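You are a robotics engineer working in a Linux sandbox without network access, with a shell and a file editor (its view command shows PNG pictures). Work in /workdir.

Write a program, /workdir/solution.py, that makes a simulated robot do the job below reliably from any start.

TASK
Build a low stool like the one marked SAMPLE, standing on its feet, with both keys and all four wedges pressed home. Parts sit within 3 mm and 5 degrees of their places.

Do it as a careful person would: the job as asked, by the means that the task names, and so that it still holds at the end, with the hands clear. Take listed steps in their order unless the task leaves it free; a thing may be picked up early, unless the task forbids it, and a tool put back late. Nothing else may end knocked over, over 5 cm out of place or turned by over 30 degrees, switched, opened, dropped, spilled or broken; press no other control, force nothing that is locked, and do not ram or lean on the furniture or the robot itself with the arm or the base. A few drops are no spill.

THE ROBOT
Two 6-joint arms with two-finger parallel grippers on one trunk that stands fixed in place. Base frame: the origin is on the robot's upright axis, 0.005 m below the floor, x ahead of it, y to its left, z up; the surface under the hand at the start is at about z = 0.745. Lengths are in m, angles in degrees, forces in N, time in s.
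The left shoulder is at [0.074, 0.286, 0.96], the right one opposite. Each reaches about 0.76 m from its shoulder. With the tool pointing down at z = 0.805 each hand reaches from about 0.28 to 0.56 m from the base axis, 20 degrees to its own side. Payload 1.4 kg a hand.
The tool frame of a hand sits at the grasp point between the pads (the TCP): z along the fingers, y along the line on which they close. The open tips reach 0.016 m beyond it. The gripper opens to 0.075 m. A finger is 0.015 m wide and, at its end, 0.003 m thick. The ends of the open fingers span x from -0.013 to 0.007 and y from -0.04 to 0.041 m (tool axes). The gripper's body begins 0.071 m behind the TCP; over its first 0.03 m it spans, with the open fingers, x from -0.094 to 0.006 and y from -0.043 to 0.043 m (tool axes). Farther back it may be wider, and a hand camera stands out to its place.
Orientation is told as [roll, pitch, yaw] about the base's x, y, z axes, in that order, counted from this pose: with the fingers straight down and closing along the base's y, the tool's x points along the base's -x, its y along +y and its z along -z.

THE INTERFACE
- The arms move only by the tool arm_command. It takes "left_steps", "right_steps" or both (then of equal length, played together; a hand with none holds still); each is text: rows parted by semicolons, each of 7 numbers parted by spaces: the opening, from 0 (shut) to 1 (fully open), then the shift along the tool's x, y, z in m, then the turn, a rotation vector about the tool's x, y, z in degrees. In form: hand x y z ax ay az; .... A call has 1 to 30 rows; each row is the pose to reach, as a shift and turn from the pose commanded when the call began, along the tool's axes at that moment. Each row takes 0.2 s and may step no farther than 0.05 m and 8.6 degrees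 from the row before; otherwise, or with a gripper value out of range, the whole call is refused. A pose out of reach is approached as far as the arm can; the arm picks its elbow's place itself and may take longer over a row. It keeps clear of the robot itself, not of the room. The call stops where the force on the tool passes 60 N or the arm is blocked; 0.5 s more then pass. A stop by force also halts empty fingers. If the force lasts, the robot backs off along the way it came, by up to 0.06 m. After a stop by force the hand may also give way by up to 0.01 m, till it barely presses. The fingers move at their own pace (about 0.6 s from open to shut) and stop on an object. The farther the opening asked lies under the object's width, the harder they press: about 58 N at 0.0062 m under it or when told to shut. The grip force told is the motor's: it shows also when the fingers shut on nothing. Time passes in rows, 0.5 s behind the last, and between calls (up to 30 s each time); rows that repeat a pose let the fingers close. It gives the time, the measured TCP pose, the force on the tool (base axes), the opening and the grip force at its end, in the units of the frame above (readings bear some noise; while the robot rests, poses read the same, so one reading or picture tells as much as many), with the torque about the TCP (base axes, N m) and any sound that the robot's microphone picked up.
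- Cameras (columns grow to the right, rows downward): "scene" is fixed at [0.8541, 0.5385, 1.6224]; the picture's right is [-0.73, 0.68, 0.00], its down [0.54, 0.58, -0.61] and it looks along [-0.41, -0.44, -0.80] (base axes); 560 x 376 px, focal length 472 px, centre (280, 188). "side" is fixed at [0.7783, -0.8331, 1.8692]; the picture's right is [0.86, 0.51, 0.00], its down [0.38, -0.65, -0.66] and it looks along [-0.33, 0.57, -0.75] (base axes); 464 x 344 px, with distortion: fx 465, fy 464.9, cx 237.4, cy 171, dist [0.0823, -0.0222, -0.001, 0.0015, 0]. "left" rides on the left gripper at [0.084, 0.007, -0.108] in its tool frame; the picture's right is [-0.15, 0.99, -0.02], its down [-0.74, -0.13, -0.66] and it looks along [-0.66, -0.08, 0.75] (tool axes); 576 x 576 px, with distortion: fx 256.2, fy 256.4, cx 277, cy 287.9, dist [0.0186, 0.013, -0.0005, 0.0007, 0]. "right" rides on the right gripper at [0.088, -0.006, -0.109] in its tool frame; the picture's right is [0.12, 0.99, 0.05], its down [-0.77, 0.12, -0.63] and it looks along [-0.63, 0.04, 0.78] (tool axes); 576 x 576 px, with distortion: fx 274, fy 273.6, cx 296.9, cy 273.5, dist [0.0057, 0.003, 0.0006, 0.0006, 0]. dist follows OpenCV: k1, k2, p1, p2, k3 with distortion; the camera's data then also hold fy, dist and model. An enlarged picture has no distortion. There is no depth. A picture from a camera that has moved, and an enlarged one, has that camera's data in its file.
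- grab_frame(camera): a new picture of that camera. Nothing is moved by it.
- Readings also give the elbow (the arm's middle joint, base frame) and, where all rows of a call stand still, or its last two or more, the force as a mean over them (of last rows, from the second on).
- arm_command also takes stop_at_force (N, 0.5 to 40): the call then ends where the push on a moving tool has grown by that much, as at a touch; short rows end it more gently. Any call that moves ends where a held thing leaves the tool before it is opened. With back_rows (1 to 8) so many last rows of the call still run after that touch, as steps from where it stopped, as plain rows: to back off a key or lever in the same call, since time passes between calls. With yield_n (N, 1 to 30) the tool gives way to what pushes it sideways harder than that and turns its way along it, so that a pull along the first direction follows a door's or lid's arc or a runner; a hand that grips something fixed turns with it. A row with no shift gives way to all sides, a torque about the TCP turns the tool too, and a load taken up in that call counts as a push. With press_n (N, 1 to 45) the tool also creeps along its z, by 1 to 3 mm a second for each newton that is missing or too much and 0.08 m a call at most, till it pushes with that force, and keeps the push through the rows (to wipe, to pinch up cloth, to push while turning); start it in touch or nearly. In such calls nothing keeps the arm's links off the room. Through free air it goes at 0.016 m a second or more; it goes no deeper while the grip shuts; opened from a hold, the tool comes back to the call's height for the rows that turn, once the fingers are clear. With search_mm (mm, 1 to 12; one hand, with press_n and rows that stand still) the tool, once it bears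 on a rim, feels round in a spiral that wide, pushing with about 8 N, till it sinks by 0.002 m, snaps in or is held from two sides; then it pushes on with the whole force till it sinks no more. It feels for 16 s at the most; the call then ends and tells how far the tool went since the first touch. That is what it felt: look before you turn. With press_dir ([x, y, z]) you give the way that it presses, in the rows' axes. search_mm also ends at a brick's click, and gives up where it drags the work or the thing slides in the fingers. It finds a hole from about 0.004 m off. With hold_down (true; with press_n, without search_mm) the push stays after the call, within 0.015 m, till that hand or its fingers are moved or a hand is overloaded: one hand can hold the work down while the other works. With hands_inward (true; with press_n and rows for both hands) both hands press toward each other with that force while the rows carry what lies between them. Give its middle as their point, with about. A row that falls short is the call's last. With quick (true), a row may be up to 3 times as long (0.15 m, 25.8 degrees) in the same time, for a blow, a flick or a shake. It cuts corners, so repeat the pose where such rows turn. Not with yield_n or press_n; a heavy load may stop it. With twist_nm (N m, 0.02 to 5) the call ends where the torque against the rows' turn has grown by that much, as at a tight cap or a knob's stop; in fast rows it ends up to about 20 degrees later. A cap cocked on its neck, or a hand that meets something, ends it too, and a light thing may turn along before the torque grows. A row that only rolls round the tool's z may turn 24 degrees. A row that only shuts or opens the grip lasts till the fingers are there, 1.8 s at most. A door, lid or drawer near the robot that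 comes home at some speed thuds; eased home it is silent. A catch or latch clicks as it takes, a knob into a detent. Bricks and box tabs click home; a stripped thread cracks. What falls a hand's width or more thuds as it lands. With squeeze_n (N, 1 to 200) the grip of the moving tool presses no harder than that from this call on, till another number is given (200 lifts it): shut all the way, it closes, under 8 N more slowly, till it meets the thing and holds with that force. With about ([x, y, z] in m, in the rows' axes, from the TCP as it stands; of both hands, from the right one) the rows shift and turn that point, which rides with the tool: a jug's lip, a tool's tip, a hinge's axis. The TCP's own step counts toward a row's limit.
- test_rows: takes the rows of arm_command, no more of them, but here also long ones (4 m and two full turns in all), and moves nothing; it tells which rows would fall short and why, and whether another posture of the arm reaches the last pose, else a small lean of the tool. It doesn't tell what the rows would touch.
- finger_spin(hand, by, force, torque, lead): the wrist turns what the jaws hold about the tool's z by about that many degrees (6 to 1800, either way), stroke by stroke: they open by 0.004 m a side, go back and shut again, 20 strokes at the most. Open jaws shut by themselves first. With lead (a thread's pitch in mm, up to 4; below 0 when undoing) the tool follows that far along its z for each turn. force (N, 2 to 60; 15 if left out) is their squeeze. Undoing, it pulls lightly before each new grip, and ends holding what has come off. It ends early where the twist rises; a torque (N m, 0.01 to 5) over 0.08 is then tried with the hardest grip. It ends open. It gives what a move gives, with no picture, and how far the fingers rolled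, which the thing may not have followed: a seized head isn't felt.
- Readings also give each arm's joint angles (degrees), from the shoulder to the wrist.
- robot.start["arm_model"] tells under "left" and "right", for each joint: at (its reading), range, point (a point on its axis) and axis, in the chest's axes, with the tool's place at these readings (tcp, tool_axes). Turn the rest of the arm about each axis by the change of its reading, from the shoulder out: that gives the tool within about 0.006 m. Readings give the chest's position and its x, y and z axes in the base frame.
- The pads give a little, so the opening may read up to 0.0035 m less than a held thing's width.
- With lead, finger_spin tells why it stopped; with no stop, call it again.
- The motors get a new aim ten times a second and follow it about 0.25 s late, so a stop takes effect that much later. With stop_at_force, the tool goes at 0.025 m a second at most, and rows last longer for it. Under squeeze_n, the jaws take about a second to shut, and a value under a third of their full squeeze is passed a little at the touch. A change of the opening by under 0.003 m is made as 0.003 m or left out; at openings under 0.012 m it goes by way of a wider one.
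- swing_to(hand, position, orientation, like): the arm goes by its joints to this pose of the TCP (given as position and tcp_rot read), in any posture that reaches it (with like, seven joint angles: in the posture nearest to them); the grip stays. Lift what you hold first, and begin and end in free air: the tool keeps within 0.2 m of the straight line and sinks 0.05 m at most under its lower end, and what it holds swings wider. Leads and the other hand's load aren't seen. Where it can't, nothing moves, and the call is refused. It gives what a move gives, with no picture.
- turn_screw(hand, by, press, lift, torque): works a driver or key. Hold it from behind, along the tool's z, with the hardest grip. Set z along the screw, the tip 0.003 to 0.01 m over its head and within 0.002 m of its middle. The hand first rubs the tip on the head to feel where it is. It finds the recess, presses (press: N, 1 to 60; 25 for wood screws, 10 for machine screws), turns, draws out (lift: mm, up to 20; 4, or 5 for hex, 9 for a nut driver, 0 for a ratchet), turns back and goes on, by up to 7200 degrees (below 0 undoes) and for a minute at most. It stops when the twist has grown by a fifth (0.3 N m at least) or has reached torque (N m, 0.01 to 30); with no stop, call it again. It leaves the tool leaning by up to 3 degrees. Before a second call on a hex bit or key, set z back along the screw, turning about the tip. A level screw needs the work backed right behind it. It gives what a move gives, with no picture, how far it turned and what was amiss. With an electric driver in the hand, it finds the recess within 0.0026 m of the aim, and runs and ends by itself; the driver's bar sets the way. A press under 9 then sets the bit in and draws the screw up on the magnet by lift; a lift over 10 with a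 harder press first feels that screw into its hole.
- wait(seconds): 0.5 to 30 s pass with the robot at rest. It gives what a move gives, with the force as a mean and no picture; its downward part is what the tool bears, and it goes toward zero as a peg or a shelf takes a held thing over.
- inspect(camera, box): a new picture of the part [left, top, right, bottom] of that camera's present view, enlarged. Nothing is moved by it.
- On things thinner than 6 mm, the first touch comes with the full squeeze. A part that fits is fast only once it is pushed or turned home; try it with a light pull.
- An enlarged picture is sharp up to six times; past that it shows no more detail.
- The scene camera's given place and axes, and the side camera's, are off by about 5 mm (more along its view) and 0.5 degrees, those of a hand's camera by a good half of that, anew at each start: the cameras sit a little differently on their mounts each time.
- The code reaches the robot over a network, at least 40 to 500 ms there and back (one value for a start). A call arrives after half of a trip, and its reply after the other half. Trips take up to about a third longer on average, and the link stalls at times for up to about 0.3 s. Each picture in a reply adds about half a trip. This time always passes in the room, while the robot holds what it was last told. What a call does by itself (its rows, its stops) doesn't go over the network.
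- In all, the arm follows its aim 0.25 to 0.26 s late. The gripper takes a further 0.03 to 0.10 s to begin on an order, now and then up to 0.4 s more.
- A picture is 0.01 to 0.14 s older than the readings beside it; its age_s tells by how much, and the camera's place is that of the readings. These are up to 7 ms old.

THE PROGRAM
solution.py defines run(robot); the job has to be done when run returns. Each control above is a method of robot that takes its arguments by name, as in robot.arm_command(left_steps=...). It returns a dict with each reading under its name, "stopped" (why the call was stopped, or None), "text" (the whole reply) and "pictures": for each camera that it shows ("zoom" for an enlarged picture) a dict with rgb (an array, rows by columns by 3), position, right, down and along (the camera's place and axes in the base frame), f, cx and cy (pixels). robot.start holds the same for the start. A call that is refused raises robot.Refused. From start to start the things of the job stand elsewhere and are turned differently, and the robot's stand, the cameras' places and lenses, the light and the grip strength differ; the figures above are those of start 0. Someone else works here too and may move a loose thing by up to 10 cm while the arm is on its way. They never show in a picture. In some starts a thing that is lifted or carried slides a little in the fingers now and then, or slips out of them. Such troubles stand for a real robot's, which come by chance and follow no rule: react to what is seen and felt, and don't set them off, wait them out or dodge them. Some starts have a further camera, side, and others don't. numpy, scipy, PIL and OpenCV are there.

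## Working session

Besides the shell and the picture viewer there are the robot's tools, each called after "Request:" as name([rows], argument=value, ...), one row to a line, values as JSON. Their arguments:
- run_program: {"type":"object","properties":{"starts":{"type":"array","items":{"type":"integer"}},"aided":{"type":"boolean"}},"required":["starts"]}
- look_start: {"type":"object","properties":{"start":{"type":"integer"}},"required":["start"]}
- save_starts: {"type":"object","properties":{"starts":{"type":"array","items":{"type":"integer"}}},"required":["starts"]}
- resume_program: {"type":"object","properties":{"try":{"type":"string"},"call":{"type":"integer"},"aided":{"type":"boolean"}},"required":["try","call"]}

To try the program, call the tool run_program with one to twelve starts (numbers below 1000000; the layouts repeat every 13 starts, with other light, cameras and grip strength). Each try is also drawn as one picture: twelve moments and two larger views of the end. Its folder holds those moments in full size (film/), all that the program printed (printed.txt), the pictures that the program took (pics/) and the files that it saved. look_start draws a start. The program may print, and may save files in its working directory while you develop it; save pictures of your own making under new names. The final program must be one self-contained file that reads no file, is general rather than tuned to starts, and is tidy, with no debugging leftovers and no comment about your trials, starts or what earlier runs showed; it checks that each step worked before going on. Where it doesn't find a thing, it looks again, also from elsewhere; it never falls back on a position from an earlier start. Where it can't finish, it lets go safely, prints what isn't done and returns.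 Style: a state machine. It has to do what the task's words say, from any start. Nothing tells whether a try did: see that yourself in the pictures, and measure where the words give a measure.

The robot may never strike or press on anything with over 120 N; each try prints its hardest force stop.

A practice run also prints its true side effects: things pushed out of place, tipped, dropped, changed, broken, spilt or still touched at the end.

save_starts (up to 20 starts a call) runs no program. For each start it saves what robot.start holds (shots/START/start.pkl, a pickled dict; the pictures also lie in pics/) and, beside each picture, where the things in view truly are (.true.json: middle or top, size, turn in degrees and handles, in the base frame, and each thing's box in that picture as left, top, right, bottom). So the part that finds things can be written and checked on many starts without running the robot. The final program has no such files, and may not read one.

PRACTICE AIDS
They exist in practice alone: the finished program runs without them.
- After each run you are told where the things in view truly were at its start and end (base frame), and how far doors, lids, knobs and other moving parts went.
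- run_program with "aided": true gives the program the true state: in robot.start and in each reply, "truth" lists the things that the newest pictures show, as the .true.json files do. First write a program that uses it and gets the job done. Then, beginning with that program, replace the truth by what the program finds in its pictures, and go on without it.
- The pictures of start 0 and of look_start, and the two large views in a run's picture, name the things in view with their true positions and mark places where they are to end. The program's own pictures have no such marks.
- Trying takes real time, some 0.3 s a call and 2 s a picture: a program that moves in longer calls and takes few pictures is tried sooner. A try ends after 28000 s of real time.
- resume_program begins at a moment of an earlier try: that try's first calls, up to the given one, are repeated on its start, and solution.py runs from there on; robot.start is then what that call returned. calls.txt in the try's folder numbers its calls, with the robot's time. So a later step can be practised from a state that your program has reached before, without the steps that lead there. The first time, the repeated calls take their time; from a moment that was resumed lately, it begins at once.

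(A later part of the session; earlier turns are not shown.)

```bash
cd /workdir && sed -n 400,760p src/j_job.py
```

```text
                    rig.relax(arm, holder)
                else:
                    hands.bring(arm, goal, step=0.003)
                hands.watch([arm, holder], [arm.load, host])
                left = self.offset(arm.load, home(0))[0] * 1000 / scale
                if DEBUG: print('   thread',force,self.offset(arm.load, home(0))*1000,np.degrees(rotvec(inv(home(0))@arm.load.world())),arm.force,holder.force)
                if left < depth:
                    return
                if left > 53.5:
                    break
        raise Setback("the stretcher doesn't go into an end")

    def fit_stretcher(self):
        hands, arm, holder = self.hands, self.planner.builder, self.planner.holder
        end, stretcher = holder.load, arm.load

        def home(out, height=0):
            return end.world() @ hands.mm(95 + out, 0, 32 + height)

        mouth = (end.world() @ hands.mm(10, 0, 54))[:3, 3]
        hands.carry(arm, home(SPARE + 10, 10))
        hands.watch([holder], [end], mouth, 0.2)
        self.thread(home, end, mouth, 2)
        self.rig.relax(arm)
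        sagging = hands.mm(0, 0, 54) @ pose(R=rot(Y, 2)) @ hands.mm(95, 0, -22)
        hands.release(arm, end, sagging, (1, 1.5, 2), (0.5, 1.3, 1.2))
        self.slots[3].part, self.levelled = stretcher, False
        hands.withdraw(arm, 0.06)
        hands.unsettle(end, 1)
        hands.watch([arm, holder], [stretcher], hands.middle(stretcher), 0.3)
        return self.next_step

    def level_stretcher(self):
        """The holder leans the first end back till the stretcher's free tip is a little above its final height."""
        hands, slots, holder = self.hands, self.slots, self.planner.holder
        end, stretcher = slots[2].part, slots[3].part
        for _ in range(4):
            level, tip = self.upright(slots[3], -SPARE, 3), hands.mm(141, 0, 22)
            point = (level @ tip)[:3, 3]
            self.rig.settle(holder, level @ inv(end.T @ stretcher.T), 0.002, point)
            self.scene.loosen(stretcher, 0.3, 0.3)
            hands.watch([holder], [stretcher], point, 0.25)
            miss = (stretcher.world() @ tip)[:3, 3] - point
            if DEBUG: print('   tip miss',miss*1000)
            if -0.002 < miss[2] < 0.004 and np.linalg.norm(miss) < 0.006:
                self.levelled = True
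                return self.next_step
        raise Setback("the stretcher can't be held level")

    def thread_second_end(self):
        """Slide the second end, with its foot, over the stretcher's tip."""
        hands, arm, stretcher = self.hands, self.planner.builder, self.slots[3].part

        def home(out):
            T = stretcher.world()
            x, y, _ = (T @ hands.mm(95, 0, 0))[:3, 3]
            return flat_pose(x, y, 0, yaw_of(T)) @ hands.mm(out, 0, 0) @ pose((T @ hands.mm(141, 0, -31.5))[2, 3] * Z)

        if arm.load is None:
            self.take_end(self.slots[4], -24)
        self.thread(home, stretcher, (stretcher.world() @ hands.mm(141, 0, 22))[:3, 3], 46)
        self.threaded, arm.way_out = True, None
        return self.close_frame

    def gaps(self):
        """How far each end stands off the stretcher's shoulder."""
        return [np.sign(slot.place[0]) * (inv(self.home(slot, self.slots[3])) @ slot.part.world() @ self.hands.mm(0, 0, 54))[0, 3]
                for slot in (self.slots[2], self.slots[4])]

    def frame_is_open(self):
        """Whether an end is still held, or stands so far off that it would be in its key's way."""
        unkeyed = [gap for gap, key in zip(self.gaps(), self.slots[5:7]) if key.part is None]
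        return bool(self.hands.towed) or (self.closings < 4 and max(unkeyed, default=0) > 0.0018)

    def close_frame(self):
        """Both hands push the ends home on the stretcher and let go."""
        hands, planner, slots, scale = self.hands, self.planner, self.slots, self.scene.scale
        ends, stretcher = {planner.holder: slots[2], planner.builder: slots[4]}, slots[3].part
        for arm, slot in ends.items():
            if arm.load is None:
                self.take_end(slot, 0)
        self.squeeze(1.5, 2, 0.004)
        for force in (4, 8, 14)[min(self.closings, 2):]:
            self.squeeze(0, force, 0.001)
            self.squeeze(-1, 0, 0.001)
            hands.watch(ends, [arm.load for arm in ends])
            if DEBUG: print('   gaps',np.array(self.gaps())*1000)
            if sum(self.gaps()) < 0.003:
                break
        self.closings, hands.towed = self.closings + 1, {}
        self.scene.loosen(planner.stool, (4, 4, 0), (0, 0, 2))
        for arm, slot in ends.items():
            hands.release(arm, planner.stool, slot.home(scale), (2, 0.4, 0.1), (0.2, 1.2, 0.8))
            self.scene.reset(slot.host.part, planner.stool, slot.host.home(scale), (2, 0.6, 0.01), (0.01, 0.01, 1))
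        self.jolt()
        for arm in ends:
            hands.withdraw(arm)
        hands.watch(ends, [slot.part for slot in slots[2:5]], hands.middle(stretcher), 0.35)
        if DEBUG: print('   gaps',np.array(self.gaps())*1000)
        return self.next_step

    def squeeze(self, height, force, step):
        """Push both ends against the stretcher's shoulders, their feet a little ahead."""
        hands, planner, goals = self.hands, self.planner, {}
        for arm, slot, side in ((planner.holder, self.slots[2], 1), (planner.builder, self.slots[4], -1)):
            mortise = self.upright(slot, 0, 54 + height)
            T = mortise @ pose(R=rot(Y, -side)) @ hands.mm(0, 0, -54)
            goals[arm] = hands.tool_for(arm, T), arm.yielding(side * force * mortise[:3, 0], mortise[:3, 3])
        self.rig.glide_both(goals, step)
        if DEBUG: print('   closed',[a.force for a in goals],[np.degrees(rotvec(inv(planner.site)@a.load.world())) for a in goals])

    # -- keys, boards and wedges ---------------------------------------------

    def jolt(self):
        """Allow that the stool has slid on the bench and that its joints have worked; the stretcher rests in its mortises."""
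        hands, stool = self.hands, self.planner.stool
        hands.unsettle(stool, 1.5)
        for slot in self.slots:
            if slot.kind == "stretcher":
                resting = slot.home(self.scene.scale) @ hands.mm(0, 0, -0.4)
                self.scene.reset(slot.part, stool, resting, (0.01, 0.01, 0.3), (0.5, 0.15, 0.01))
            elif slot.part:
                self.scene.loosen(slot.part, (0.4, 0.15, 0.1), (0.1, 0.3, 0.2))

    def start_pin(self):
        """Start a key or wedge in its hole: tilted, one edge of its tip dips in and is slid against the wall."""
        rig, hands, planner = self.rig, self.hands, self.planner
        slot, arm = self.next_slot(), self.carrier()
        (rim, tight), host = HOLES[slot.kind], slot.host.part

        def at(height, aside=0.0, tilt=0.0):
            gap = np.sign(slot.lean) * (self.gaps()[int(slot.lean > 0)] / 2 - 0.0006)
            return self.seat(slot) @ pose(gap * X) @ hands.mm(*height * Z + aside * tight) @ pose(R=rot(np.cross(Z, tight), tilt))

        def has_room(T, slack=0.0):
            tool = hands.tool_for(arm, T)
            return arm.leeway(tool) > 1 and rig.room(arm, [inverse(arm.hand, tool)], arm.gripped + slack, rig.things())[0] > 0.001

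        pin, mouth = arm.load, at(rim)[:3, 3]
        hands.carry(arm, at(rim + 16) @ hands.mm(6 * np.sign(slot.lean), 0, 0), [host])
        tilts = [next((side * tilt for tilt in (11, 8, 5) if has_room(at(rim - 5, 0, side * tilt))), 2 * side) for side in (1, -1)]
        for tilt in sorted(tilts, key=abs, reverse=True) * 3:
            side = np.sign(tilt)
            self.jolt()
            hands.line_up(arm, lambda: at(rim + 5, -2.5 * side, tilt), [host], mouth)
            if DEBUG: print('   lined up',tilt,self.offset(pin, at(rim))*1000,arm.force)
            wall = 2 * side * planner.site[:3, :3] @ tight
            steps = ((-2.5, -2.5, 0 * Z), (-2, 0.5, wall - Z), (-0.7, 0.5, wall - Z), (-6, 0.5, wall - 2 * Z))
            hands.bring(arm, *[at(rim + height, aside * side, tilt) for height, aside, _ in steps], step=0.001,
                        forces=[force for _, _, force in steps])
            if DEBUG: print('   slid',self.offset(pin, at(rim))*1000,arm.force)
            hands.bring(arm, at(rim - 8), step=0.005, forces=[-4 * Z])
            if DEBUG: print('   straight',self.offset(pin, at(rim))*1000,arm.force)
            rig.relax(arm)
            if self.has_entered(arm):
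                break
        else:
            raise Setback("the %s doesn't go into its hole" % slot.kind)
        levels = range(27, 5 if slot.kind == "key" else -1, -3)
        deepest = min(itertools.takewhile(lambda height: has_room(at(height - 1), 0.008), levels), default=27)
        rig.sink(arm, mouth, hands.tool_for(arm, at(deepest))[2, 3], 22 if slot.kind == "key" else 6)
        if deepest == 0:
            rig.press(arm, mouth)
        rig.relax(arm)
        self.leave_pin(arm)
        return self.next_step

    def is_in_hole(self, pin, slack=0.0):
        """Whether a part is a key or wedge with its tip in the next hole, or within some slack of that."""
        slot = self.next_slot()
        if slot is None or slot.kind != pin.kind or pin.kind not in PINS:
            return False
        *aside, height = self.offset(pin, self.seat(slot) @ self.hands.mm(0, 0, HOLES[pin.kind][0]))
        if DEBUG: print('   seen',np.r_[aside,height]*1000)
        return height < slack - 0.0012 and math.hypot(*aside) < slack + 0.008 and tilt_of(pin.world()) < 30

    def has_entered(self, arm):
        """See whether a hand's load has entered the next hole; then it counts as built in and mustn't be pulled."""
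        hands, slot, pin = self.hands, self.next_slot(), arm.load
        if self.is_in_hole(pin, 0.02):
            self.jolt()
            hands.unsettle(pin, 0.5)
            hands.compare(hands.pictures([arm], pin.world()[:3, 3] + 0.006 * Z), [slot.host.part, pin])
            if self.is_in_hole(pin) or "snap" in self.rig.heard:
                slot.part = pin
        return self.slot_of(pin) is not None

    def leave_pin(self, arm):
        hands, planner, pin = self.hands, self.planner, arm.load
        self.slot_of(pin).driven = "snap" in self.rig.heard
        hands.release(arm, planner.stool, inv(planner.site) @ pin.world(), (1, 0.5, 1.5), (1.5, 2, 1), 0.01)
        hands.withdraw(arm, 0.03)
        self.jolt()
        hands.examine(arm, pin)
        if DEBUG: print('   pin',self.offset(pin, self.seat(self.slot_of(pin)))*1000,np.degrees(rotvec(inv(self.seat(self.slot_of(pin)))@pin.world())))

    def height(self, slot):
        """How far a key or wedge stands above its place."""
        return self.offset(slot.part, self.seat(slot))[2]

    def head(self, slot):
        return apply(slot.part.world(), SHAPES[slot.kind].high * Z * self.scene.scale)

    def proud_pins(self):
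        """The slots whose key or wedge isn't home yet."""
        return [slot for slot in self.slots if slot.kind in PINS and slot.part and not slot.driven]

    def poise(self, slot):
        """Put shut fingertips just over a key or wedge; return the arm, and its tool's pose by the height over the head."""
        rig, planner, pin = self.rig, self.planner, slot.part

        def above(height):
            return pose(self.head(slot) + height * Z, planner.site[:3, :3])

        way = np.array([above(height) for height in (0.02, 0, -0.001 - self.height(slot))])
        plan = planner.approach(make_pokes(), way, rig.things([pin]))
        if DEBUG: DEBUG.plan(pin, plan)
        self.hands.go(plan.arm, above(0.02) @ plan.grasp, 0.0)
        self.hands.watch([plan.arm], [pin])
        rig.glide(plan.arm, above(0.004) @ plan.grasp)
        rig.settle(plan.arm, above(0.004) @ plan.grasp, 0.0012)
        slot.pushes += 1
        return plan.arm, lambda height: above(height) @ plan.grasp

    def ease_off(self, arm, slot, over):
        """Raise the fingertips off a key or wedge and see how far it has gone."""
        pin = slot.part
        pin.T = pin.T @ pose(min(arm.tool.T[2, 3] + arm.force[2] / FLEX - over(0)[2, 3], 0) * Z)
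        self.scene.loosen(pin, (0.5, 0.2, 2), (0.5, 1.5, 0.5))
        self.rig.relax(arm)
        self.rig.glide(arm, over(0.025))
        self.jolt()
        self.hands.examine(arm, pin)
        if DEBUG: print('   pin',self.offset(pin, self.seat(slot))*1000,np.degrees(rotvec(inv(self.seat(slot))@pin.world())))

    def drive_key(self):
        """A key has no firm stop: it is pressed nearly home, then on by short strokes with a look after each."""
        rig, slot = self.rig, self.proud_pins()[0]

        def way():
            """Downward, righting the key and leaning it on its end, which keeps its tip out of the mortise."""
            aim = self.seat(slot) @ self.hands.mm(-6 * np.sign(slot.lean), 0, 64)
            return np.clip((aim[:3, 3] - self.head(slot)) * (30, 30, 0), -0.3, 0.3) - Z

        arm, over = self.poise(slot)
        travel = max(self.height(slot) - 0.0035, 0.3 * self.height(slot))
        level, force = rig.sink(arm, self.head(slot), over(-travel)[2, 3], 40, way())
        self.ease_off(arm, slot, over)
        slot.limit, idle = max(slot.limit, force) + 8, 0
        for _ in range(25):
            height = self.height(slot)
            if height < 0.0004 or force > (48 if height < 0.002 else min(slot.limit, 48 if height < 0.012 else 40)):
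                break
            level -= 0.0001 + min(height * min(0.2 + 0.2 * idle, 0.8), 0.004)
            T, lead = arm.bearing(lifted(over(0), level - over(0)[2, 3]), force * way(), self.head(slot))
            rig.glide(arm, over(0.004), T, T, T, T, step=0.005, leads=[share * lead for share in (0, 0, 0.5, 0.85, 1)])
            if DEBUG: print('      sink left %.1f force %s'%(1000*(arm.tool.T[2, 3]-level),arm.force))
            force = max(arm.force[2], 0)
            self.ease_off(arm, slot, over)
            idle = idle + 1 if self.height(slot) > height - 0.0004 else 0
        slot.driven = self.height(slot) < 0.0004 * min(slot.pushes, 6)
        self.hands.withdraw(arm, 0.02)
        return self.next_step if slot.driven or self.height(slot) < 0.002 else self.square_key

    def square_key(self):
        """Free a key that has stuck, by pinching it flat against its end."""
        rig, hands, slot = self.rig, self.hands, self.proud_pins()[0]
        end = self.slots[2 if slot.lean < 0 else 4].part

        def astride(height):
            return end.world() @ hands.mm(8 * np.sign(slot.lean), 0, 96 + height)

        plan = self.planner.approach(make_clamps(), np.array([astride(height) for height in (50, 25, 0)]), rig.things())
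        if DEBUG: DEBUG.plan(end, plan)
        hands.go(plan.arm, astride(50) @ plan.grasp, plan.opening)
        hands.watch([plan.arm], [end])
        rig.glide(plan.arm, astride(0) @ plan.grasp)
        rig.settle(plan.arm, astride(0) @ plan.grasp, 0.0015)
        rig.set_grip(plan.arm, 0, 5)
        rig.set_grip(plan.arm, plan.opening)
        hands.withdraw(plan.arm)
        self.jolt()
        self.scene.loosen(slot.part, (1, 0.2, 0.5), (0.5, 2, 1.5))
        hands.examine(plan.arm, slot.part, [end])
        if DEBUG: print('   pin',self.offset(slot.part, self.seat(slot))*1000,np.degrees(rotvec(inv(self.seat(slot))@slot.part.world())))
        return self.next_step

    def drive_wedge(self):
        """Press a wedge harder and harder till it snaps home."""
        rig, slot = self.rig, self.proud_pins()[0]
        arm, over = self.poise(slot)
        rig.sink(arm, self.head(slot), over(-self.height(slot))[2, 3], 6)
        snapped = rig.press(arm, self.head(slot))
        self.ease_off(arm, slot, over)
        slot.driven = snapped or (slot.pushes > 1 and self.height(slot) < 0.0006)
        self.hands.withdraw(arm, 0.02)
        return self.next_step

    def lay_board(self):
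        hands, planner, scale = self.hands, self.planner, self.scene.scale
        slot, arm = self.next_slot(), self.carrier()
        board, ends = arm.load, [self.slots[index].part for index in (2, 4)]

        def home(height=0):
            a, b = ((end.world() @ hands.mm(0, slot.place[1], 110 + height))[:3, 3] for end in ends)
            return flat_pose(*(a + b) / 2, math.degrees(math.atan2(*(b - a)[1::-1])))

        def proud():
            return max((inv(home()) @ board.world() @ hands.mm(x, 0, 0))[2, 3] for x in (-95, 95))

        hands.carry(arm, home(38), ends)
        for _ in range(4):
            hands.line_up(arm, lambda: home(26), ends, [(home(20) @ hands.mm(x, 0, 0))[:3, 3] for x in (-95, 95)])
            hands.bring(arm, home(10), step=0.003)
            self.jolt()
            hands.unsettle(board, 1.5)
            hands.watch([arm], [board])
            if DEBUG: print('   board',self.offset(board, home())*1000,proud()*1000,arm.force)
            if proud() < 0.016 * scale:
                hands.bring(arm, home(-3), step=0.003)
                if DEBUG: print('   board',self.offset(board, home())*1000,proud()*1000,arm.force)
                if proud() < 0.003:
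                    break
        else:
            raise Setback("the board doesn't go over its tenons")
        self.rig.relax(arm)
        hands.release(arm, planner.stool, slot.home(scale), (0.5, 0.5, 1.5), (0.5, 1, 0.3), 0.009)
        slot.part = board
        hands.withdraw(arm)
        self.jolt()
        hands.watch([arm], [board], home()[:3, 3], 0.3)
        if DEBUG: print('   board',self.offset(board, home())*1000,proud()*1000,arm.force)
        return self.next_step

    def inspect_stool(self):
        """Look closely at both ends of the stool; a wedge that stands proud is pressed again."""
        hands = self.hands
        self.jolt()
        for key in self.slots[5:7]:
            for views in hands.look_round(self.head(key), 0.18, 1):
                hands.compare(views, [slot.part for slot in self.slots[9:]])
        for slot in self.slots[9:]:
            slot.driven = self.height(slot) < 0.001 or slot.pushes > 2
        if DEBUG: DEBUG.final(self)
        if self.proud_pins():
            return self.next_step
        for arm in self.rig.arms.values():
            hands.rest(arm)
        return self.report


def run(robot):
    job = Job(robot)
    job.run(job.survey)
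```

```bash
cd /workdir && cat src/e_arm.py src/f_rig.py
```

```text
# ----------------------------------------------------------------------------
# The arms. The left one is the mirror image of the right one.
# ----------------------------------------------------------------------------

JOINT_LIMITS = np.array([[-148, 173], [-88, 118], [2, 175], [-88, 88], [2, 178], [-118, 118]], float)
JOINT_AXES = (Z, Y, Y, Y, X, Y)
JOINT_PLACES = np.array([(0.06, -0.3, 0.96), (0.02, 0, 0), (0, 0, 0.264), (-0.06, 0, 0.245), (0, 0, 0.074), (0, 0, 0)])
FLANGE = pose((0.044, 0.1663, 0), np.array([[1, 0, 0], [0, 0, 1], [0, -1, 0]], float))
MIRROR = np.diag([1.0, -1.0, 1.0, 1.0])
FULL_OPENING = 0.075
# How far a joint trails its command through friction, and the link its motor through play (degrees).
FRICTION = np.array([0.08, 0.24, 0.08, 0.42, 0.52, 0.55])
BACKLASH = np.array([0.1, 0.06, 0.02, 0.06, 0.11, 0.09])
STIFFNESS = np.array([360.0, 360.0, 370.0, 21.0, 21.0, 21.0])
FLEX = 6000.0  # newtons per metre by which the links bend beyond what the motors read
# The links' masses (frame, kg, centre), and the degrees per newton metre by which their weight bends each joint.
MASSES = ((1, 1.47, (0, 0, 0.13)), (2, 0.98, (-0.05, 0, 0.12)), (3, 0.47, (-0.05, 0, 0.06)), (4, 0.4, (0, 0.036, 0)),
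          (6, 0.75, (-0.044, 0, -0.11)))
SAG = {"left": np.array([0, 0.04, 0.025, 0.63, 1.8, 0]), "right": np.array([0, 0.04, 0.02, 0.45, 0.88, 0])}
MOST_SKEW = 8.6  # degrees by which a shift of the whole workspace can set a joint off
# What is left unexplained of each joint's angle, with an empty and with a full hand (degrees).
WANDER = np.array([[0.11, 0.04, 0.05, 0.09, 0.07, 0.06], [0.11, 0.09, 0.1, 0.18, 0.15, 0.12]])


def joint_frames(hand, q):
    """The frames behind the six joints, then the tool's."""
    frames, T = [], np.eye(4)
    for place, (i, j), angle in zip(JOINT_PLACES, ((0, 1), (2, 0), (2, 0), (2, 0), (1, 2), (2, 0)), np.radians(q)):
        step = pose(place)
        step[i, i] = step[j, j] = math.cos(angle)
        step[j, i], step[i, j] = math.sin(angle), -math.sin(angle)
        T = T @ step
        frames.append(T)
    frames = np.array(frames + [T @ FLANGE])
    return MIRROR @ frames @ MIRROR if hand == "left" else frames


def forward(hand, q):
    return joint_frames(hand, q)[-1]


def joint_axes(hand, frames):
    axes = np.array(JOINT_AXES) * ((-1, 1, -1) if hand == "left" else 1)
    return np.einsum("nij,nj->ni", frames[:6, :3, :3], axes)


def jacobian(hand, frames, point):
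    """Shift of a point on the tool (m) and turn of the tool (rad) per radian of each joint."""
    axes = joint_axes(hand, frames)
    return np.hstack([np.cross(axes, point - frames[:6, :3, 3]), axes]).T


def sag(hand, frames):
    """The angles by which the arm's weight bends its joints beyond what they read."""
    moments = sum(mass * (apply(frames[link], centre) - frames[:6, :3, 3]) * (np.arange(6) <= link)[:, None]
                  for link, mass, centre in MASSES)
    return SAG[hand] * -9.81 * np.cross(joint_axes(hand, frames), moments)[:, 2]


def bounded(angles):
    return angles / np.maximum(np.abs(angles).max(-1, keepdims=True) / MOST_SKEW, 1)


def inverse(hand, T):
    """The elbow-up joint angles for a tool pose or a stack of them, whatever the limits; NaN beyond the arm's length."""
    if hand == "left":
        T = MIRROR @ T @ MIRROR
    x_axis, z_axis = T[..., :3, 0], T[..., :3, 2]
    wx, wy, wz = np.moveaxis(T[..., :3, 3] - 0.044 * x_axis - 0.1663 * z_axis - JOINT_PLACES[0], -1, 0)
    swing = np.arctan2(wy, wx)
    c, s = np.cos(swing), np.sin(swing)
    (xo, xs), (zo, zs) = ((c * v[..., 0] + s * v[..., 1], c * v[..., 1] - s * v[..., 0]) for v in (x_axis, z_axis))
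    side = np.arccos(np.clip(zs, -1, 1))
    pitch = np.arctan2(zo, z_axis[..., 2]) % (2 * math.pi)
    c, s = np.cos(pitch), np.sin(pitch)
    roll = np.arctan2(xs * np.sin(side) - (s * xo + c * x_axis[..., 2]) * zs, c * xo - s * x_axis[..., 2])
    out, up = np.hypot(wx, wy) - 0.02 - 0.074 * s, wz - 0.074 * c
    upper, fore = 0.264, math.hypot(0.06, 0.245)
    cosine = (out * out + up * up - upper * upper - fore * fore) / (2 * upper * fore)
    bend = np.arccos(np.where(np.abs(cosine) > 1, np.nan, cosine))
    shoulder = np.arctan2(out, up) - np.arctan2(fore * np.sin(bend), upper + fore * cosine)
    elbow = bend + math.atan2(0.06, 0.245)
    return np.degrees(np.stack([swing, shoulder, elbow, pitch - shoulder - elbow, side, roll], -1))


def leeway(q):
    """Degrees to the nearest joint limit, the stretched elbow and a folded wrist counting as limits."""
    limits = np.minimum(q - JOINT_LIMITS[:, 0], JOINT_LIMITS[:, 1] - q).min(-1)
    result = np.minimum(limits, np.minimum((q[..., 2] - 28) / 2, 68 - np.abs(q[..., 4] - 90)))
    return np.where(np.isnan(result), -99.0, result)


def tool_pose(p, yaw=0.0, tilt=0.0, roll=0.0):
    """Fingers down, turned by yaw, then leaning forward by tilt and sideways by roll."""
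    return pose(p, rot(Z, yaw) @ rot(Y, -tilt) @ rot(X, roll) @ DOWN)


class Arm:
    """One arm: where it truly is, learnt from its camera, and commands that allow for its friction."""

    def __init__(self, robot, scene, hand):
        self.scene, self.hand, self.side = scene, hand, 1 if hand == "left" else -1
        self.shoulder = JOINT_PLACES[0] * (1, -self.side, 1)
        self.errors = scene.reserve(np.radians([0.5, 0.35, 0.4, 2.5, 1.7, 2.5]))
        self.wander = scene.reserve(np.radians(WANDER[0]))
        self.skew = scene.reserve(scene.spread((2, 2, 1.5), (0.15, 0.35, 0.15)))
        scene.values[[self.skew[4], self.errors[1]]] = np.radians([-0.9, 0.35])
        # The joints may be off by degrees, yet in mid-reach the fingertips are off by millimetres only.
        usual = tool_pose((0.42, 0.3 * self.side, 0.85))
        scene.tie(self.skew[:3], self.errors, -jacobian(hand, joint_frames(hand, inverse(hand, usual)), usual[:3, 3])[:3])
        self.tool = scene.add(Node(hand + " tool", None, np.eye(4)))
        self.tool.slot = np.r_[self.errors, self.wander, self.skew]
        self.mount = inv(self.read_pose(robot.start)) @ camera_pose(robot.start["pictures"][hand])
        self.camera = scene.add(Node(hand, self.tool, self.mount), 3.0, 0.35)
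        self.palm = scene.add(Node(hand + " palm", self.tool, np.eye(4), palm_shape(self.mount), "robot"))
        self.fingers = [scene.add(Node(hand + " finger", self.tool, np.eye(4), finger_shape(side), "robot"))
                        for side in (1, -1)]
        self.links = [scene.add(Node(hand + " link", None, np.eye(4), shape, "robot")) for shape in link_shapes()]
        self.q = np.delete(np.array(robot.start[hand + "_joint angles"], float), 2)
        self.lean, self.lead = np.zeros(6), np.zeros(6)
        self.aim = self.q.copy()
        self.grip, self.width, self.force = 1.0, FULL_OPENING, np.zeros(3)
        self.load, self.gripped, self.fumbles = None, 0.0, 0
        self.source = self.way_out = None
        self.sense(robot.start)

    def read_pose(self, reply):
        turn = Rotation.from_euler("xyz", reply[self.hand + "_tcp_rot"], degrees=True).as_matrix()
        return pose(reply[self.hand + "_position"], turn @ DOWN)

    def sense(self, reply):
        self.width = reply[self.hand + "_width"]
        self.force = np.array(reply.get(self.hand + "_mean force", reply[self.hand + "_ft_force"]), float)
        q = inverse(self.hand, self.read_pose(reply))
        listed = np.delete(np.array(reply[self.hand + "_joint angles"], float), 2)
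        self.locate(q if np.abs(q - listed).max() < 0.5 else listed)

    def sense_picture(self, data):
        """A hand's picture carries a newer reading of that hand."""
        q = inverse(self.hand, camera_pose(data) @ inv(self.mount))
        if np.abs(q - self.q).max() < 3:
            self.locate(q)

    def locate(self, q):
        """Pose the arm's nodes from read joint angles; what has moved is known less well."""
        scene = self.scene
        keep = np.exp(-np.abs(q - self.q) / 3.0 - 0.02)
        scene.values = scene.values.copy()
        scene.values[self.wander] *= keep
        scene.cov[self.wander, :] *= keep[:, None]
        scene.cov[:, self.wander] *= keep
        scene.cov[self.wander, self.wander] += (1 - keep ** 2) * np.radians(WANDER[int(self.load is not None)]) ** 2
        self.q = q
        frames = joint_frames(self.hand, self.joints())
        T = self.tool.T = frames[-1]
        local = np.kron(np.eye(2), T[:3, :3].T) @ jacobian(self.hand, frames, T[:3, 3])
        nudged = self.skewing(joint_frames(self.hand, q), 1e-5 * np.eye(7, 6))
        self.tool.basis = np.hstack([local, local, local @ np.radians(nudged[:6] - nudged[6]).T / 1e-5])
        for link, frame in zip(self.links, frames[1:4]):
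            link.T = frame
        gap = self.width if self.load is None else self.gripped
        for finger, side in zip(self.fingers, (1, -1)):
            finger.T = pose((0, side * gap / 2, 0))

    def skewing(self, frames, nudges=0.0):
        """The angles by which the joints are off through the shift and turn of the whole workspace."""
        point, twist = frames[-1, :3, 3], np.eye(6)
        twist[:3, 3:] = np.cross(np.eye(3), point - self.shoulder).T
        effect = np.linalg.lstsq(jacobian(self.hand, frames, point), twist, rcond=None)[0]
        return bounded(np.degrees((self.scene.values[self.skew] + nudges) @ effect.T))

    def error(self, q):
        """True joint angles less read ones, at some read ones."""
        values, frames = self.scene.values, joint_frames(self.hand, q)
        steady = np.degrees(values[self.errors] + values[self.wander]) - BACKLASH * self.lean
        return steady + sag(self.hand, frames) + self.skewing(frames)

    def joints(self):
        return self.q + self.error(self.q)

    def reading(self, true):
        """What the motors would read at some true joint angles."""
        q = true
        for _ in range(12):
            miss = true - q - self.error(q)
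            q = q + 0.85 * miss
            if np.abs(miss).max() < 0.01:
                break
        return q

    def leeway(self, T):
        """Roughly how many degrees the motors stay within their limits at a tool pose or a stack of them."""
        shift, turn = 0.1 * self.scene.values[self.skew].reshape(2, 3)
        true = inverse(self.hand, T)
        nudged = inverse(self.hand, pose(self.shoulder + shift, turned(turn)) @ pose(-self.shoulder) @ T)
        read = true - bounded(10 * (nudged - true)) - np.degrees(self.scene.values[self.errors])
        return np.fmin(leeway(read), (true[..., 2] - 22) / 2)

    def strain(self, T, least=2.5):
        """A cost for tool poses that grows toward the arm's limits and is infinite within some degrees of them."""
        room = self.leeway(T)
        return np.where(room > least, 30 / np.maximum(room + 1, 1) ** 1.5, np.inf)

    def trim(self, gain=1.0):
        """At rest in free air: correct the reckoned command by the reading."""
        self.aim = self.aim + gain * (self.q + FRICTION * self.lean - self.aim)

    def yielding(self, force, point):
        """The angles by which the command must lead the joints for a point of the tool to push with a force."""
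        return np.degrees(jacobian(self.hand, joint_frames(self.hand, self.joints()), point)[:3].T @ force / STIFFNESS)

    def bearing(self, T, force, point):
        """The pose and lead with which a point of the tool yields to a force upward only, from a pose."""
        lead = self.yielding(force, point)
        return lifted(T, -jacobian(self.hand, joint_frames(self.hand, self.joints()), point)[2] @ np.radians(lead)), lead

    def hand_bodies(self, tools, opening):
        """The hand's solids at a stack of tool poses, each with the extra room that it should get."""
        for finger, side in zip(self.fingers, (1, -1)):
            yield Solid(finger.shape, 1.0, tools @ pose((0, side * opening / 2, 0))), 0.0
        yield Solid(self.palm.shape, 1.0, tools), 0.003

    def bodies(self, path, opening, carried=()):
        """The same for the whole arm and its load along a path of joint angles."""
        frames = np.array([joint_frames(self.hand, q) for q in path])
        yield from self.hand_bodies(frames[:, -1], opening)
        for shape, size, T in carried:
            yield Solid(shape, size, frames[:, -1] @ T), 0.0
        for index, link in enumerate(self.links):
            yield Solid(link.shape, 1.0, frames[:, index + 1]), 0.008

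    def solids(self, q, opening):
        return [Solid(shape, size, T[0]) for (shape, size, T), _ in self.bodies([q], opening)]

    def rows(self, path, leads=()):
        """Rows that take the true joints along a path, the command leading them by some angles."""
        last, at = self.aim, self.joints()
        rows = []
        for q, self.lead in itertools.zip_longest(path, leads, fillvalue=np.zeros(6)):
            self.lean = np.clip(self.lean + (q - at) / (0.25 * FRICTION), -1, 1)
            at = q
            aim = self.reading(q) + FRICTION * self.lean + self.lead
            aim = np.clip(aim, JOINT_LIMITS[:, 0] + 0.3, JOINT_LIMITS[:, 1] - 0.3)
            rows += [(step, self.lean) for step in self._steps(last, aim)]
            last = aim
        return rows

    def _steps(self, start, goal):
        """Joint angles from start to goal, close enough together for a row each."""
        for count in itertools.count(int(np.abs(goal - start).max() / 9.0) + 1):
            steps = np.linspace(start, goal, count + 1)
            tools = [forward(self.hand, q) for q in steps]
            if all(distance(A, B) < 0.045 and angle_between(A, B) < 7.8 for A, B in zip(tools, tools[1:])):
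                return steps[1:]

    def text(self, rows):
        origin = inv(forward(self.hand, self.aim))
        steps = [origin @ forward(self.hand, aim) for aim, _ in rows]
        return "; ".join(" ".join("%.6f" % v for v in (self.grip, *T[:3, 3], *np.degrees(rotvec(T)))) for T in steps)


# ----------------------------------------------------------------------------
# The robot as a whole: looking, and moving without touching what it shouldn't
# ----------------------------------------------------------------------------


TOUCH = 10.0  # an upward force beyond what the joints' friction makes up
MOST_LEAD = 15.0  # degrees by which a command may lead a joint before the wrist gives out


class Setback(Exception):
    """A step didn't go as planned, perhaps because some thing isn't where it was; the job takes stock and tries again."""

    def __init__(self, text, thing=None):
        super().__init__(text)
        self.thing = thing


class NoWay(Setback):
    """An arm can't get to a pose without touching something, and hasn't moved."""


def straight(arm, A, B, step):
    """Joint angles along the straight way from one tool pose to another, or None if it leaves the reach."""
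    count = int(max(distance(A, B), angle_between(A, B) * 0.004) / step) + 1
    poses = np.array([blend(A, B, t) for t in np.arange(1, count + 1) / count])
< truncated lines 289-299 >
...hat shift the tool, leaning it outward if its reach calls for that."""
    frames = joint_frames(arm.hand, q)
    axis = np.cross(unit((frames[-1, :3, 3] - frames[0, :3, 3]) * (1, 1, 0)), Z)
    for tilt in (0, 15, 30, 45):
        moved = pose(frames[-1, :3, 3] + shift, rot(axis, tilt) @ frames[-1, :3, :3])
        if arm.leeway(moved) > 2:
            return inverse(arm.hand, moved)
    return q


class Rig:
    def __init__(self, robot):
        self.robot = robot
        self.scene = Scene(0.96, 0.03)
        self.bench = self.scene.add(Node("bench", None, pose((0, 0, 0.74))), (0.001, 0.001, 10), 0.001)
        self.arms = {hand: Arm(robot, self.scene, hand) for hand in HANDS}
        self.cameras = {hand: arm.camera for hand, arm in self.arms.items()}
        for name, data in robot.start["pictures"].items():
            if name not in HANDS:
                self.cameras[name] = self.scene.add(Node(name, None, camera_pose(data)), (5, 5, 8), 0.5)
        self.fixed_cameras = [name for name in self.cameras if name not in HANDS]
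        self.trunk = Solid(trunk_shape(), 1.0, np.eye(4))
        self.random = np.random.default_rng(1)
        self.heard = ""

    def free_arms(self):
        return [arm for arm in self.arms.values() if arm.load is None]

    # -- looking -------------------------------------------------------------

    def picture(self, name, point=None, span=0.1):
        """A view from a camera; with a point, enlarged to show a span around it."""
        if point is None:
            data = self.robot.grab_frame(camera=name)["pictures"][name]
        else:
            lens = self.robot.start["pictures"][name]
            size = np.array(lens["rgb"].shape[1::-1])
            x, y, depth = apply(inv(self.cameras[name].world()), point)
            depth = max(depth, 0.03)
            half = size / 2 * np.clip(span * lens["f"] / depth / size.min(), 1 / 6, 0.95)
            middle = np.clip((lens["cx"] + lens["f"] * x / depth, lens["cy"] + lens["f"] * y / depth), half, size - half)
            corners = [int(v) for v in (*(middle - half), *(middle + half))]
            data = self.robot.inspect(camera=name, box=corners)["pictures"]["zoom"]
        if name in self.arms:
            self.arms[name].sense_picture(data)
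        return View(data, self.cameras[name])

    def sees(self, name, point, span):
        """Whether a camera has a view of what lies round a point, with no arm in the way."""
        view = View(self.robot.start["pictures"][name], self.cameras[name])
        around = point + span / 5 * np.vstack([np.eye(3), -np.eye(3)])
        local = apply(inv(view.camera.world()), around)
        pixels = view.project(local)
        return np.sum(view.inside(pixels, 5) & (local[:, 2] > 0.03) & (self.scene.cast(view, pixels)[0] > local[:, 2] - span / 2)) >= 2

    def vantages(self, point, span, count):
        """Free hands with poses above all things, from which they see round a point in directions far apart."""
        things, around = self.things(), point + span / 5 * np.vstack([np.eye(3), -np.eye(3)[:2], np.zeros(3)])
        options = []
        for arm in self.free_arms():
            draws = self.random.uniform((-0.3, -0.3, -180, -20), (0.3, 0.3, 180, 70), (1500, 4))
            tools = np.array([tool_pose((*point[:2] + (x, y), self.floor() + 0.22), yaw, tilt) for x, y, yaw, tilt in draws])
            for T in tools[arm.leeway(tools) > 8]:
                camera = T @ arm.camera.T
                sight = point - camera[:3, 3]
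                if unit(sight) @ camera[:3, 2] > 0.8 and self.room(arm, [inverse(arm.hand, T)], FULL_OPENING, things)[0] > 0.015:
                    own = [Solid(shape, size, poses[0]) for (shape, size, poses), _ in arm.hand_bodies(T[None], FULL_OPENING)]
                    depths = np.min([shape.cast(apply(inv(U), camera[:3, 3]) / size, (around - camera[:3, 3]) @ U[:3, :3] / size)[0]
                                     for shape, size, U in things + own], axis=0)
                    options.append((np.mean(depths > 0.95) - np.linalg.norm(sight), arm, T, unit(sight)))
        chosen = []
        while options and len(chosen) < count:
            chosen.append(max(options, key=lambda option: option[0] + min([np.linalg.norm(option[3] - other[3]) for other in chosen] + [0.8])))
        return [(arm, T) for _, arm, T, _ in chosen]

    def fit(self, views, suspects=(), loosen=None):
        """Fit the scene to some views; a suspect is taken to have moved only if that clearly suits them better."""
        scene = self.scene
        before, prior = scene.snapshot(), scene.cov.copy()
        held = {arm.load: arm.load.T for arm in self.arms.values() if arm.load in suspects}

        def shoved(node):
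            scene.restore(before)
            scene.cov = prior.copy()
            loosen(node)

        def slid_down(node):
            scene.reset(node, node.parent, held[node], (1, 0.4, 1), (0.3, 1.2, 0.3), node.parent.T)
            scene.loosen(node, (0, 0, 4), 0, WORLD)
            return scene.seek(views, node)

        def swivelled(node):
            loosen(node)
            return scene.seek(views, node)

        report = scene.fit(views)
        for node, suppose in [*itertools.product(suspects, [shoved]), *itertools.product(held, [slid_down, swivelled])]:
            share, weight = report.get(node, (1, 0))
            if share < 0.93:
                after, cov = scene.snapshot(), scene.cov.copy()
                step = suppose(node)
                wider = scene.cov.copy()
                other = scene.fit(views, step)
                if DEBUG: DEBUG.moved(self,node,report,other,after,suppose.__name__)
                if other.get(node, (0, 0))[0] > share + 0.04 + 1.5 / weight:
                    report, prior = other, wider
                else:
                    scene.restore(after)
                    scene.cov = cov
        for arm in self.arms.values():
            arm.locate(arm.q)
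        return report

    # -- room ----------------------------------------------------------------

    def floor(self):
        return self.bench.T[2, 3]

    def things(self, without=()):
        """The solids of all things that no hand carries, but for some."""
        away = set(without) | {arm.tool for arm in self.arms.values()}
        return [self.scene.solid(node) for node in self.scene.nodes
                if node.shape is not None and node.stuff != "robot" and away.isdisjoint(node.chain())]

    def carried(self, arm):
        """The solids that ride with a hand, in its tool's axes."""
        return [self.scene.solid(node, inv(arm.tool.T) @ node.world()) for node in self.scene.nodes
                if node.tracked and arm.tool in node.chain()]

    def partner(self, arm):
        """The solids of the other arm and of what it carries."""
        other = self.arms["left" if arm.hand == "right" else "right"]
        loads = [Solid(shape, size, other.tool.T @ T) for shape, size, T in self.carried(other)]
        return other.solids(other.joints(), other.width) + loads

    def room(self, arm, path, opening, obstacles, carried=(), limit=0.02):
        """The gap between an arm and the obstacles, the bench and the trunk at each of some joint angles."""
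        result = np.full(len(path), limit)
        for body, extra in arm.bodies(path, opening, carried):
            others = obstacles if body.shape is arm.links[0].shape else obstacles + [self.trunk]
            gaps = np.minimum(clearances(body, others, limit + extra), heights(body) - self.floor())
            result = np.minimum(result, gaps - extra)
        return result

    def route(self, arm, goal):
        """Joint angles that lead an arm freely to a goal, or None."""
        hand, start = arm.hand, arm.joints()
        obstacles, carried = self.things() + self.partner(arm), self.carried(arm)
        opening = arm.gripped if arm.load else max(arm.width, arm.grip * FULL_OPENING)
        ends = [forward(hand, q) for q in (start, goal)]
        at_ends = self.room(arm, [start, goal], opening, obstacles, carried, 0.03)
        if at_ends[1] < -0.003:
            return None

        def is_free(a, b, margin):
            path = between(a, b)
            for part in (path[2::5], path):
                tools = [forward(hand, q) for q in part]
                need = np.min([[gap - 0.002 + 0.15 * distance(T, end) for T in tools] for gap, end in zip(at_ends, ends)], axis=0)
                if len(part) and np.any(self.room(arm, part, opening, obstacles, carried, margin) < np.minimum(need, margin) - 1e-6):
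                    return False
            return True

        for margin in (0.025, 0.012):
            for level in min(T[2, 3] for T in ends) + np.array([0, 0.04, 0.08, 0.12, 0.17, 0.22, 0.28]):
                stops = [displaced(arm, q, (level - T[2, 3]) * Z) for q, T in zip((start, goal), ends) if level > T[2, 3]]
                legs = sorted(itertools.pairwise([start, *stops, goal]), key=lambda leg: -np.abs(leg[1] - leg[0]).sum())
                if all(is_free(a, b, margin) for a, b in legs):
                    return stops + [goal]
            shifts = self.random.normal((0, 0, 0.07), (0.06, 0.06, 0.05), (24, 3))
            exits = [[far for far in (displaced(arm, q, shift) for shift in shifts) if is_free(q, far, margin)] or [q]
                     for q in (start, goal)]
            for attempt in range(50):
                first, last = (self.random.choice(options) for options in exits)
                middle = (first + last) / 2 + (attempt > 20) * self.random.normal((0, -20, 5, 0, 0, 0), (15, 15, 20, 20, 10, 30))
                if leeway(middle) > 8 and is_free(first, middle, margin) and is_free(middle, last, margin):
                    return [first, middle, last, goal]
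        return None

    # -- moving --------------------------------------------------------------

    def sense(self, reply):
        self.heard += str(reply.get("heard", ""))
        for arm in self.arms.values():
            arm.sense(reply)

    def play(self, plans, hold=0, **options):
        """Send each arm's rows, then hold the last ones; a stop on the way is a setback."""
        count = max(map(len, plans.values())) + hold
        for first in range(0, count, 30):
            span = range(first, min(first + 30, count))
            parts = {arm: [rows[min(i, len(rows) - 1)] for i in span] for arm, rows in plans.items()}
            reply = self.robot.arm_command(**{arm.hand + "_steps": arm.text(rows) for arm, rows in parts.items()}, **options)
            self.sense(reply)
            for arm, rows in parts.items():
                arm.aim, arm.lean = (arm.q, 0 * arm.lean) if reply["stopped"] else rows[-1]
            if reply["stopped"]:
                raise Setback(reply["stopped"])

    def travel(self, arm, T):
        """Take a tool through free air to a pose."""
        goal, arm.way_out = inverse(arm.hand, T), None
        stops = self.route(arm, goal) if arm.leeway(T) > -1 else None
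        if stops is None:
            raise NoWay("no free way for the %s arm" % arm.hand)
        self.play({arm: arm.rows([q for stop in stops for q in (stop, stop)])}, 2)
        arm.trim(0.8)

    def line(self, arm, poses, step, leads=()):
        """Rows that take a tool straight through some poses."""
        legs = [straight(arm, A, B, step) for A, B in zip([arm.tool.T, *poses], poses)]
        if any(leg is None for leg in legs):
            raise Setback("a pose is beyond the %s arm's reach" % arm.hand)
        leads = itertools.pairwise([arm.lead, *(leads or np.zeros((len(legs), 6)))])
        return arm.rows(np.vstack(legs), np.vstack([np.linspace(*pair, len(leg) + 1)[1:] for pair, leg in zip(leads, legs)]))

    def glide(self, arm, *poses, step=0.012, leads=()):
        self.play({arm: self.line(arm, poses, step, leads)}, 2)

    def glide_both(self, goals, step):
        """Move both tools straight to their poses, each with a lead, arriving together."""
        plans = {arm: self.line(arm, [T], step, [lead]) for arm, (T, lead) in goals.items()}
        count = max(map(len, plans.values()))
        self.play({arm: [rows[i * len(rows) // count] for i in range(count)] for arm, rows in plans.items()}, 2)

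    def settle(self, arm, T, tolerance, points=None, tries=4):
        """In free air, repeat a move till the tool, or what it brings to some points, is within a tolerance."""
        points = np.atleast_2d(T[:3, 3] if points is None else points)
        for attempt in range(tries):
            if arm.force[2] > TOUCH:
                raise Setback("the %s hand bears on something" % arm.hand)
            arm.trim(1 / (attempt + 1.6))
            miss = np.linalg.norm(apply(arm.tool.T @ inv(T), points) - points, axis=1).max()
            if miss < tolerance and angle_between(arm.tool.T, T) < 0.8:
                return
            self.glide(arm, T)

    def sink(self, arm, point, level, limit, way=-Z):
        """Bear down step by step, to a height of the tool or up to a force; return the height asked for and the force."""
        start, idle = arm.tool.T, arm.force[2]
        asked, force, rise = start[2, 3], 0.0, 0.0
        for _ in range(40):
            left = arm.tool.T[2, 3] + force / FLEX - level
            if force > limit or left < 0.0005:
                break
            asked -= np.clip(0.3 * left, 0.001, 0.004)
            T, lead = arm.bearing(lifted(start, asked - start[2, 3]), (force + 0.7 * max(rise, 0)) * way, point)
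            self.glide(arm, T, step=0.002, leads=[lead])
            rise = max(arm.force[2] - idle, 0.0) - force
            force += rise
            if DEBUG: print('      sink left %.1f force %s'%(1000*(arm.tool.T[2, 3]+force/FLEX-level),arm.force),'side',(arm.tool.T-start)[:2,3]*1000)
        return asked, force

    def press(self, arm, point, forces=(15, 25, 33, 40, 46, 52)):
        """Push straight down with one force after the other till something has snapped home; tell whether it has."""
        start = arm.tool.T
        for force in forces:
            lead = arm.yielding(-force * Z, point)
            if "snap" in self.heard or arm.force[2] > max(forces) or np.abs(lead).max() > MOST_LEAD:
                break
            self.glide(arm, lifted(start, arm.tool.T[2, 3] - start[2, 3]), step=0.002, leads=[lead])
            if DEBUG: print('      press %d force %s'%(force,arm.force),'moved',(arm.tool.T-start)[:3,3]*1000,'lead',lead)
        return "snap" in self.heard

    def relax(self, *arms):
        """Take the load off some tools without moving them."""
        for rebound in (0.35, 0.0):
            self.play({arm: [(aim, 0 * arm.lean) for aim in np.linspace(arm.aim, arm.q + rebound * (arm.q - arm.aim), 5)[1:]]
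                       for arm in arms}, 2)
        for arm in arms:
            arm.lead = np.zeros(6)

    def set_grip(self, arm, opening, hold=3):
        arm.grip = min(1.0, opening / FULL_OPENING)
        self.play({arm: [(arm.aim, arm.lean)]}, hold)
```

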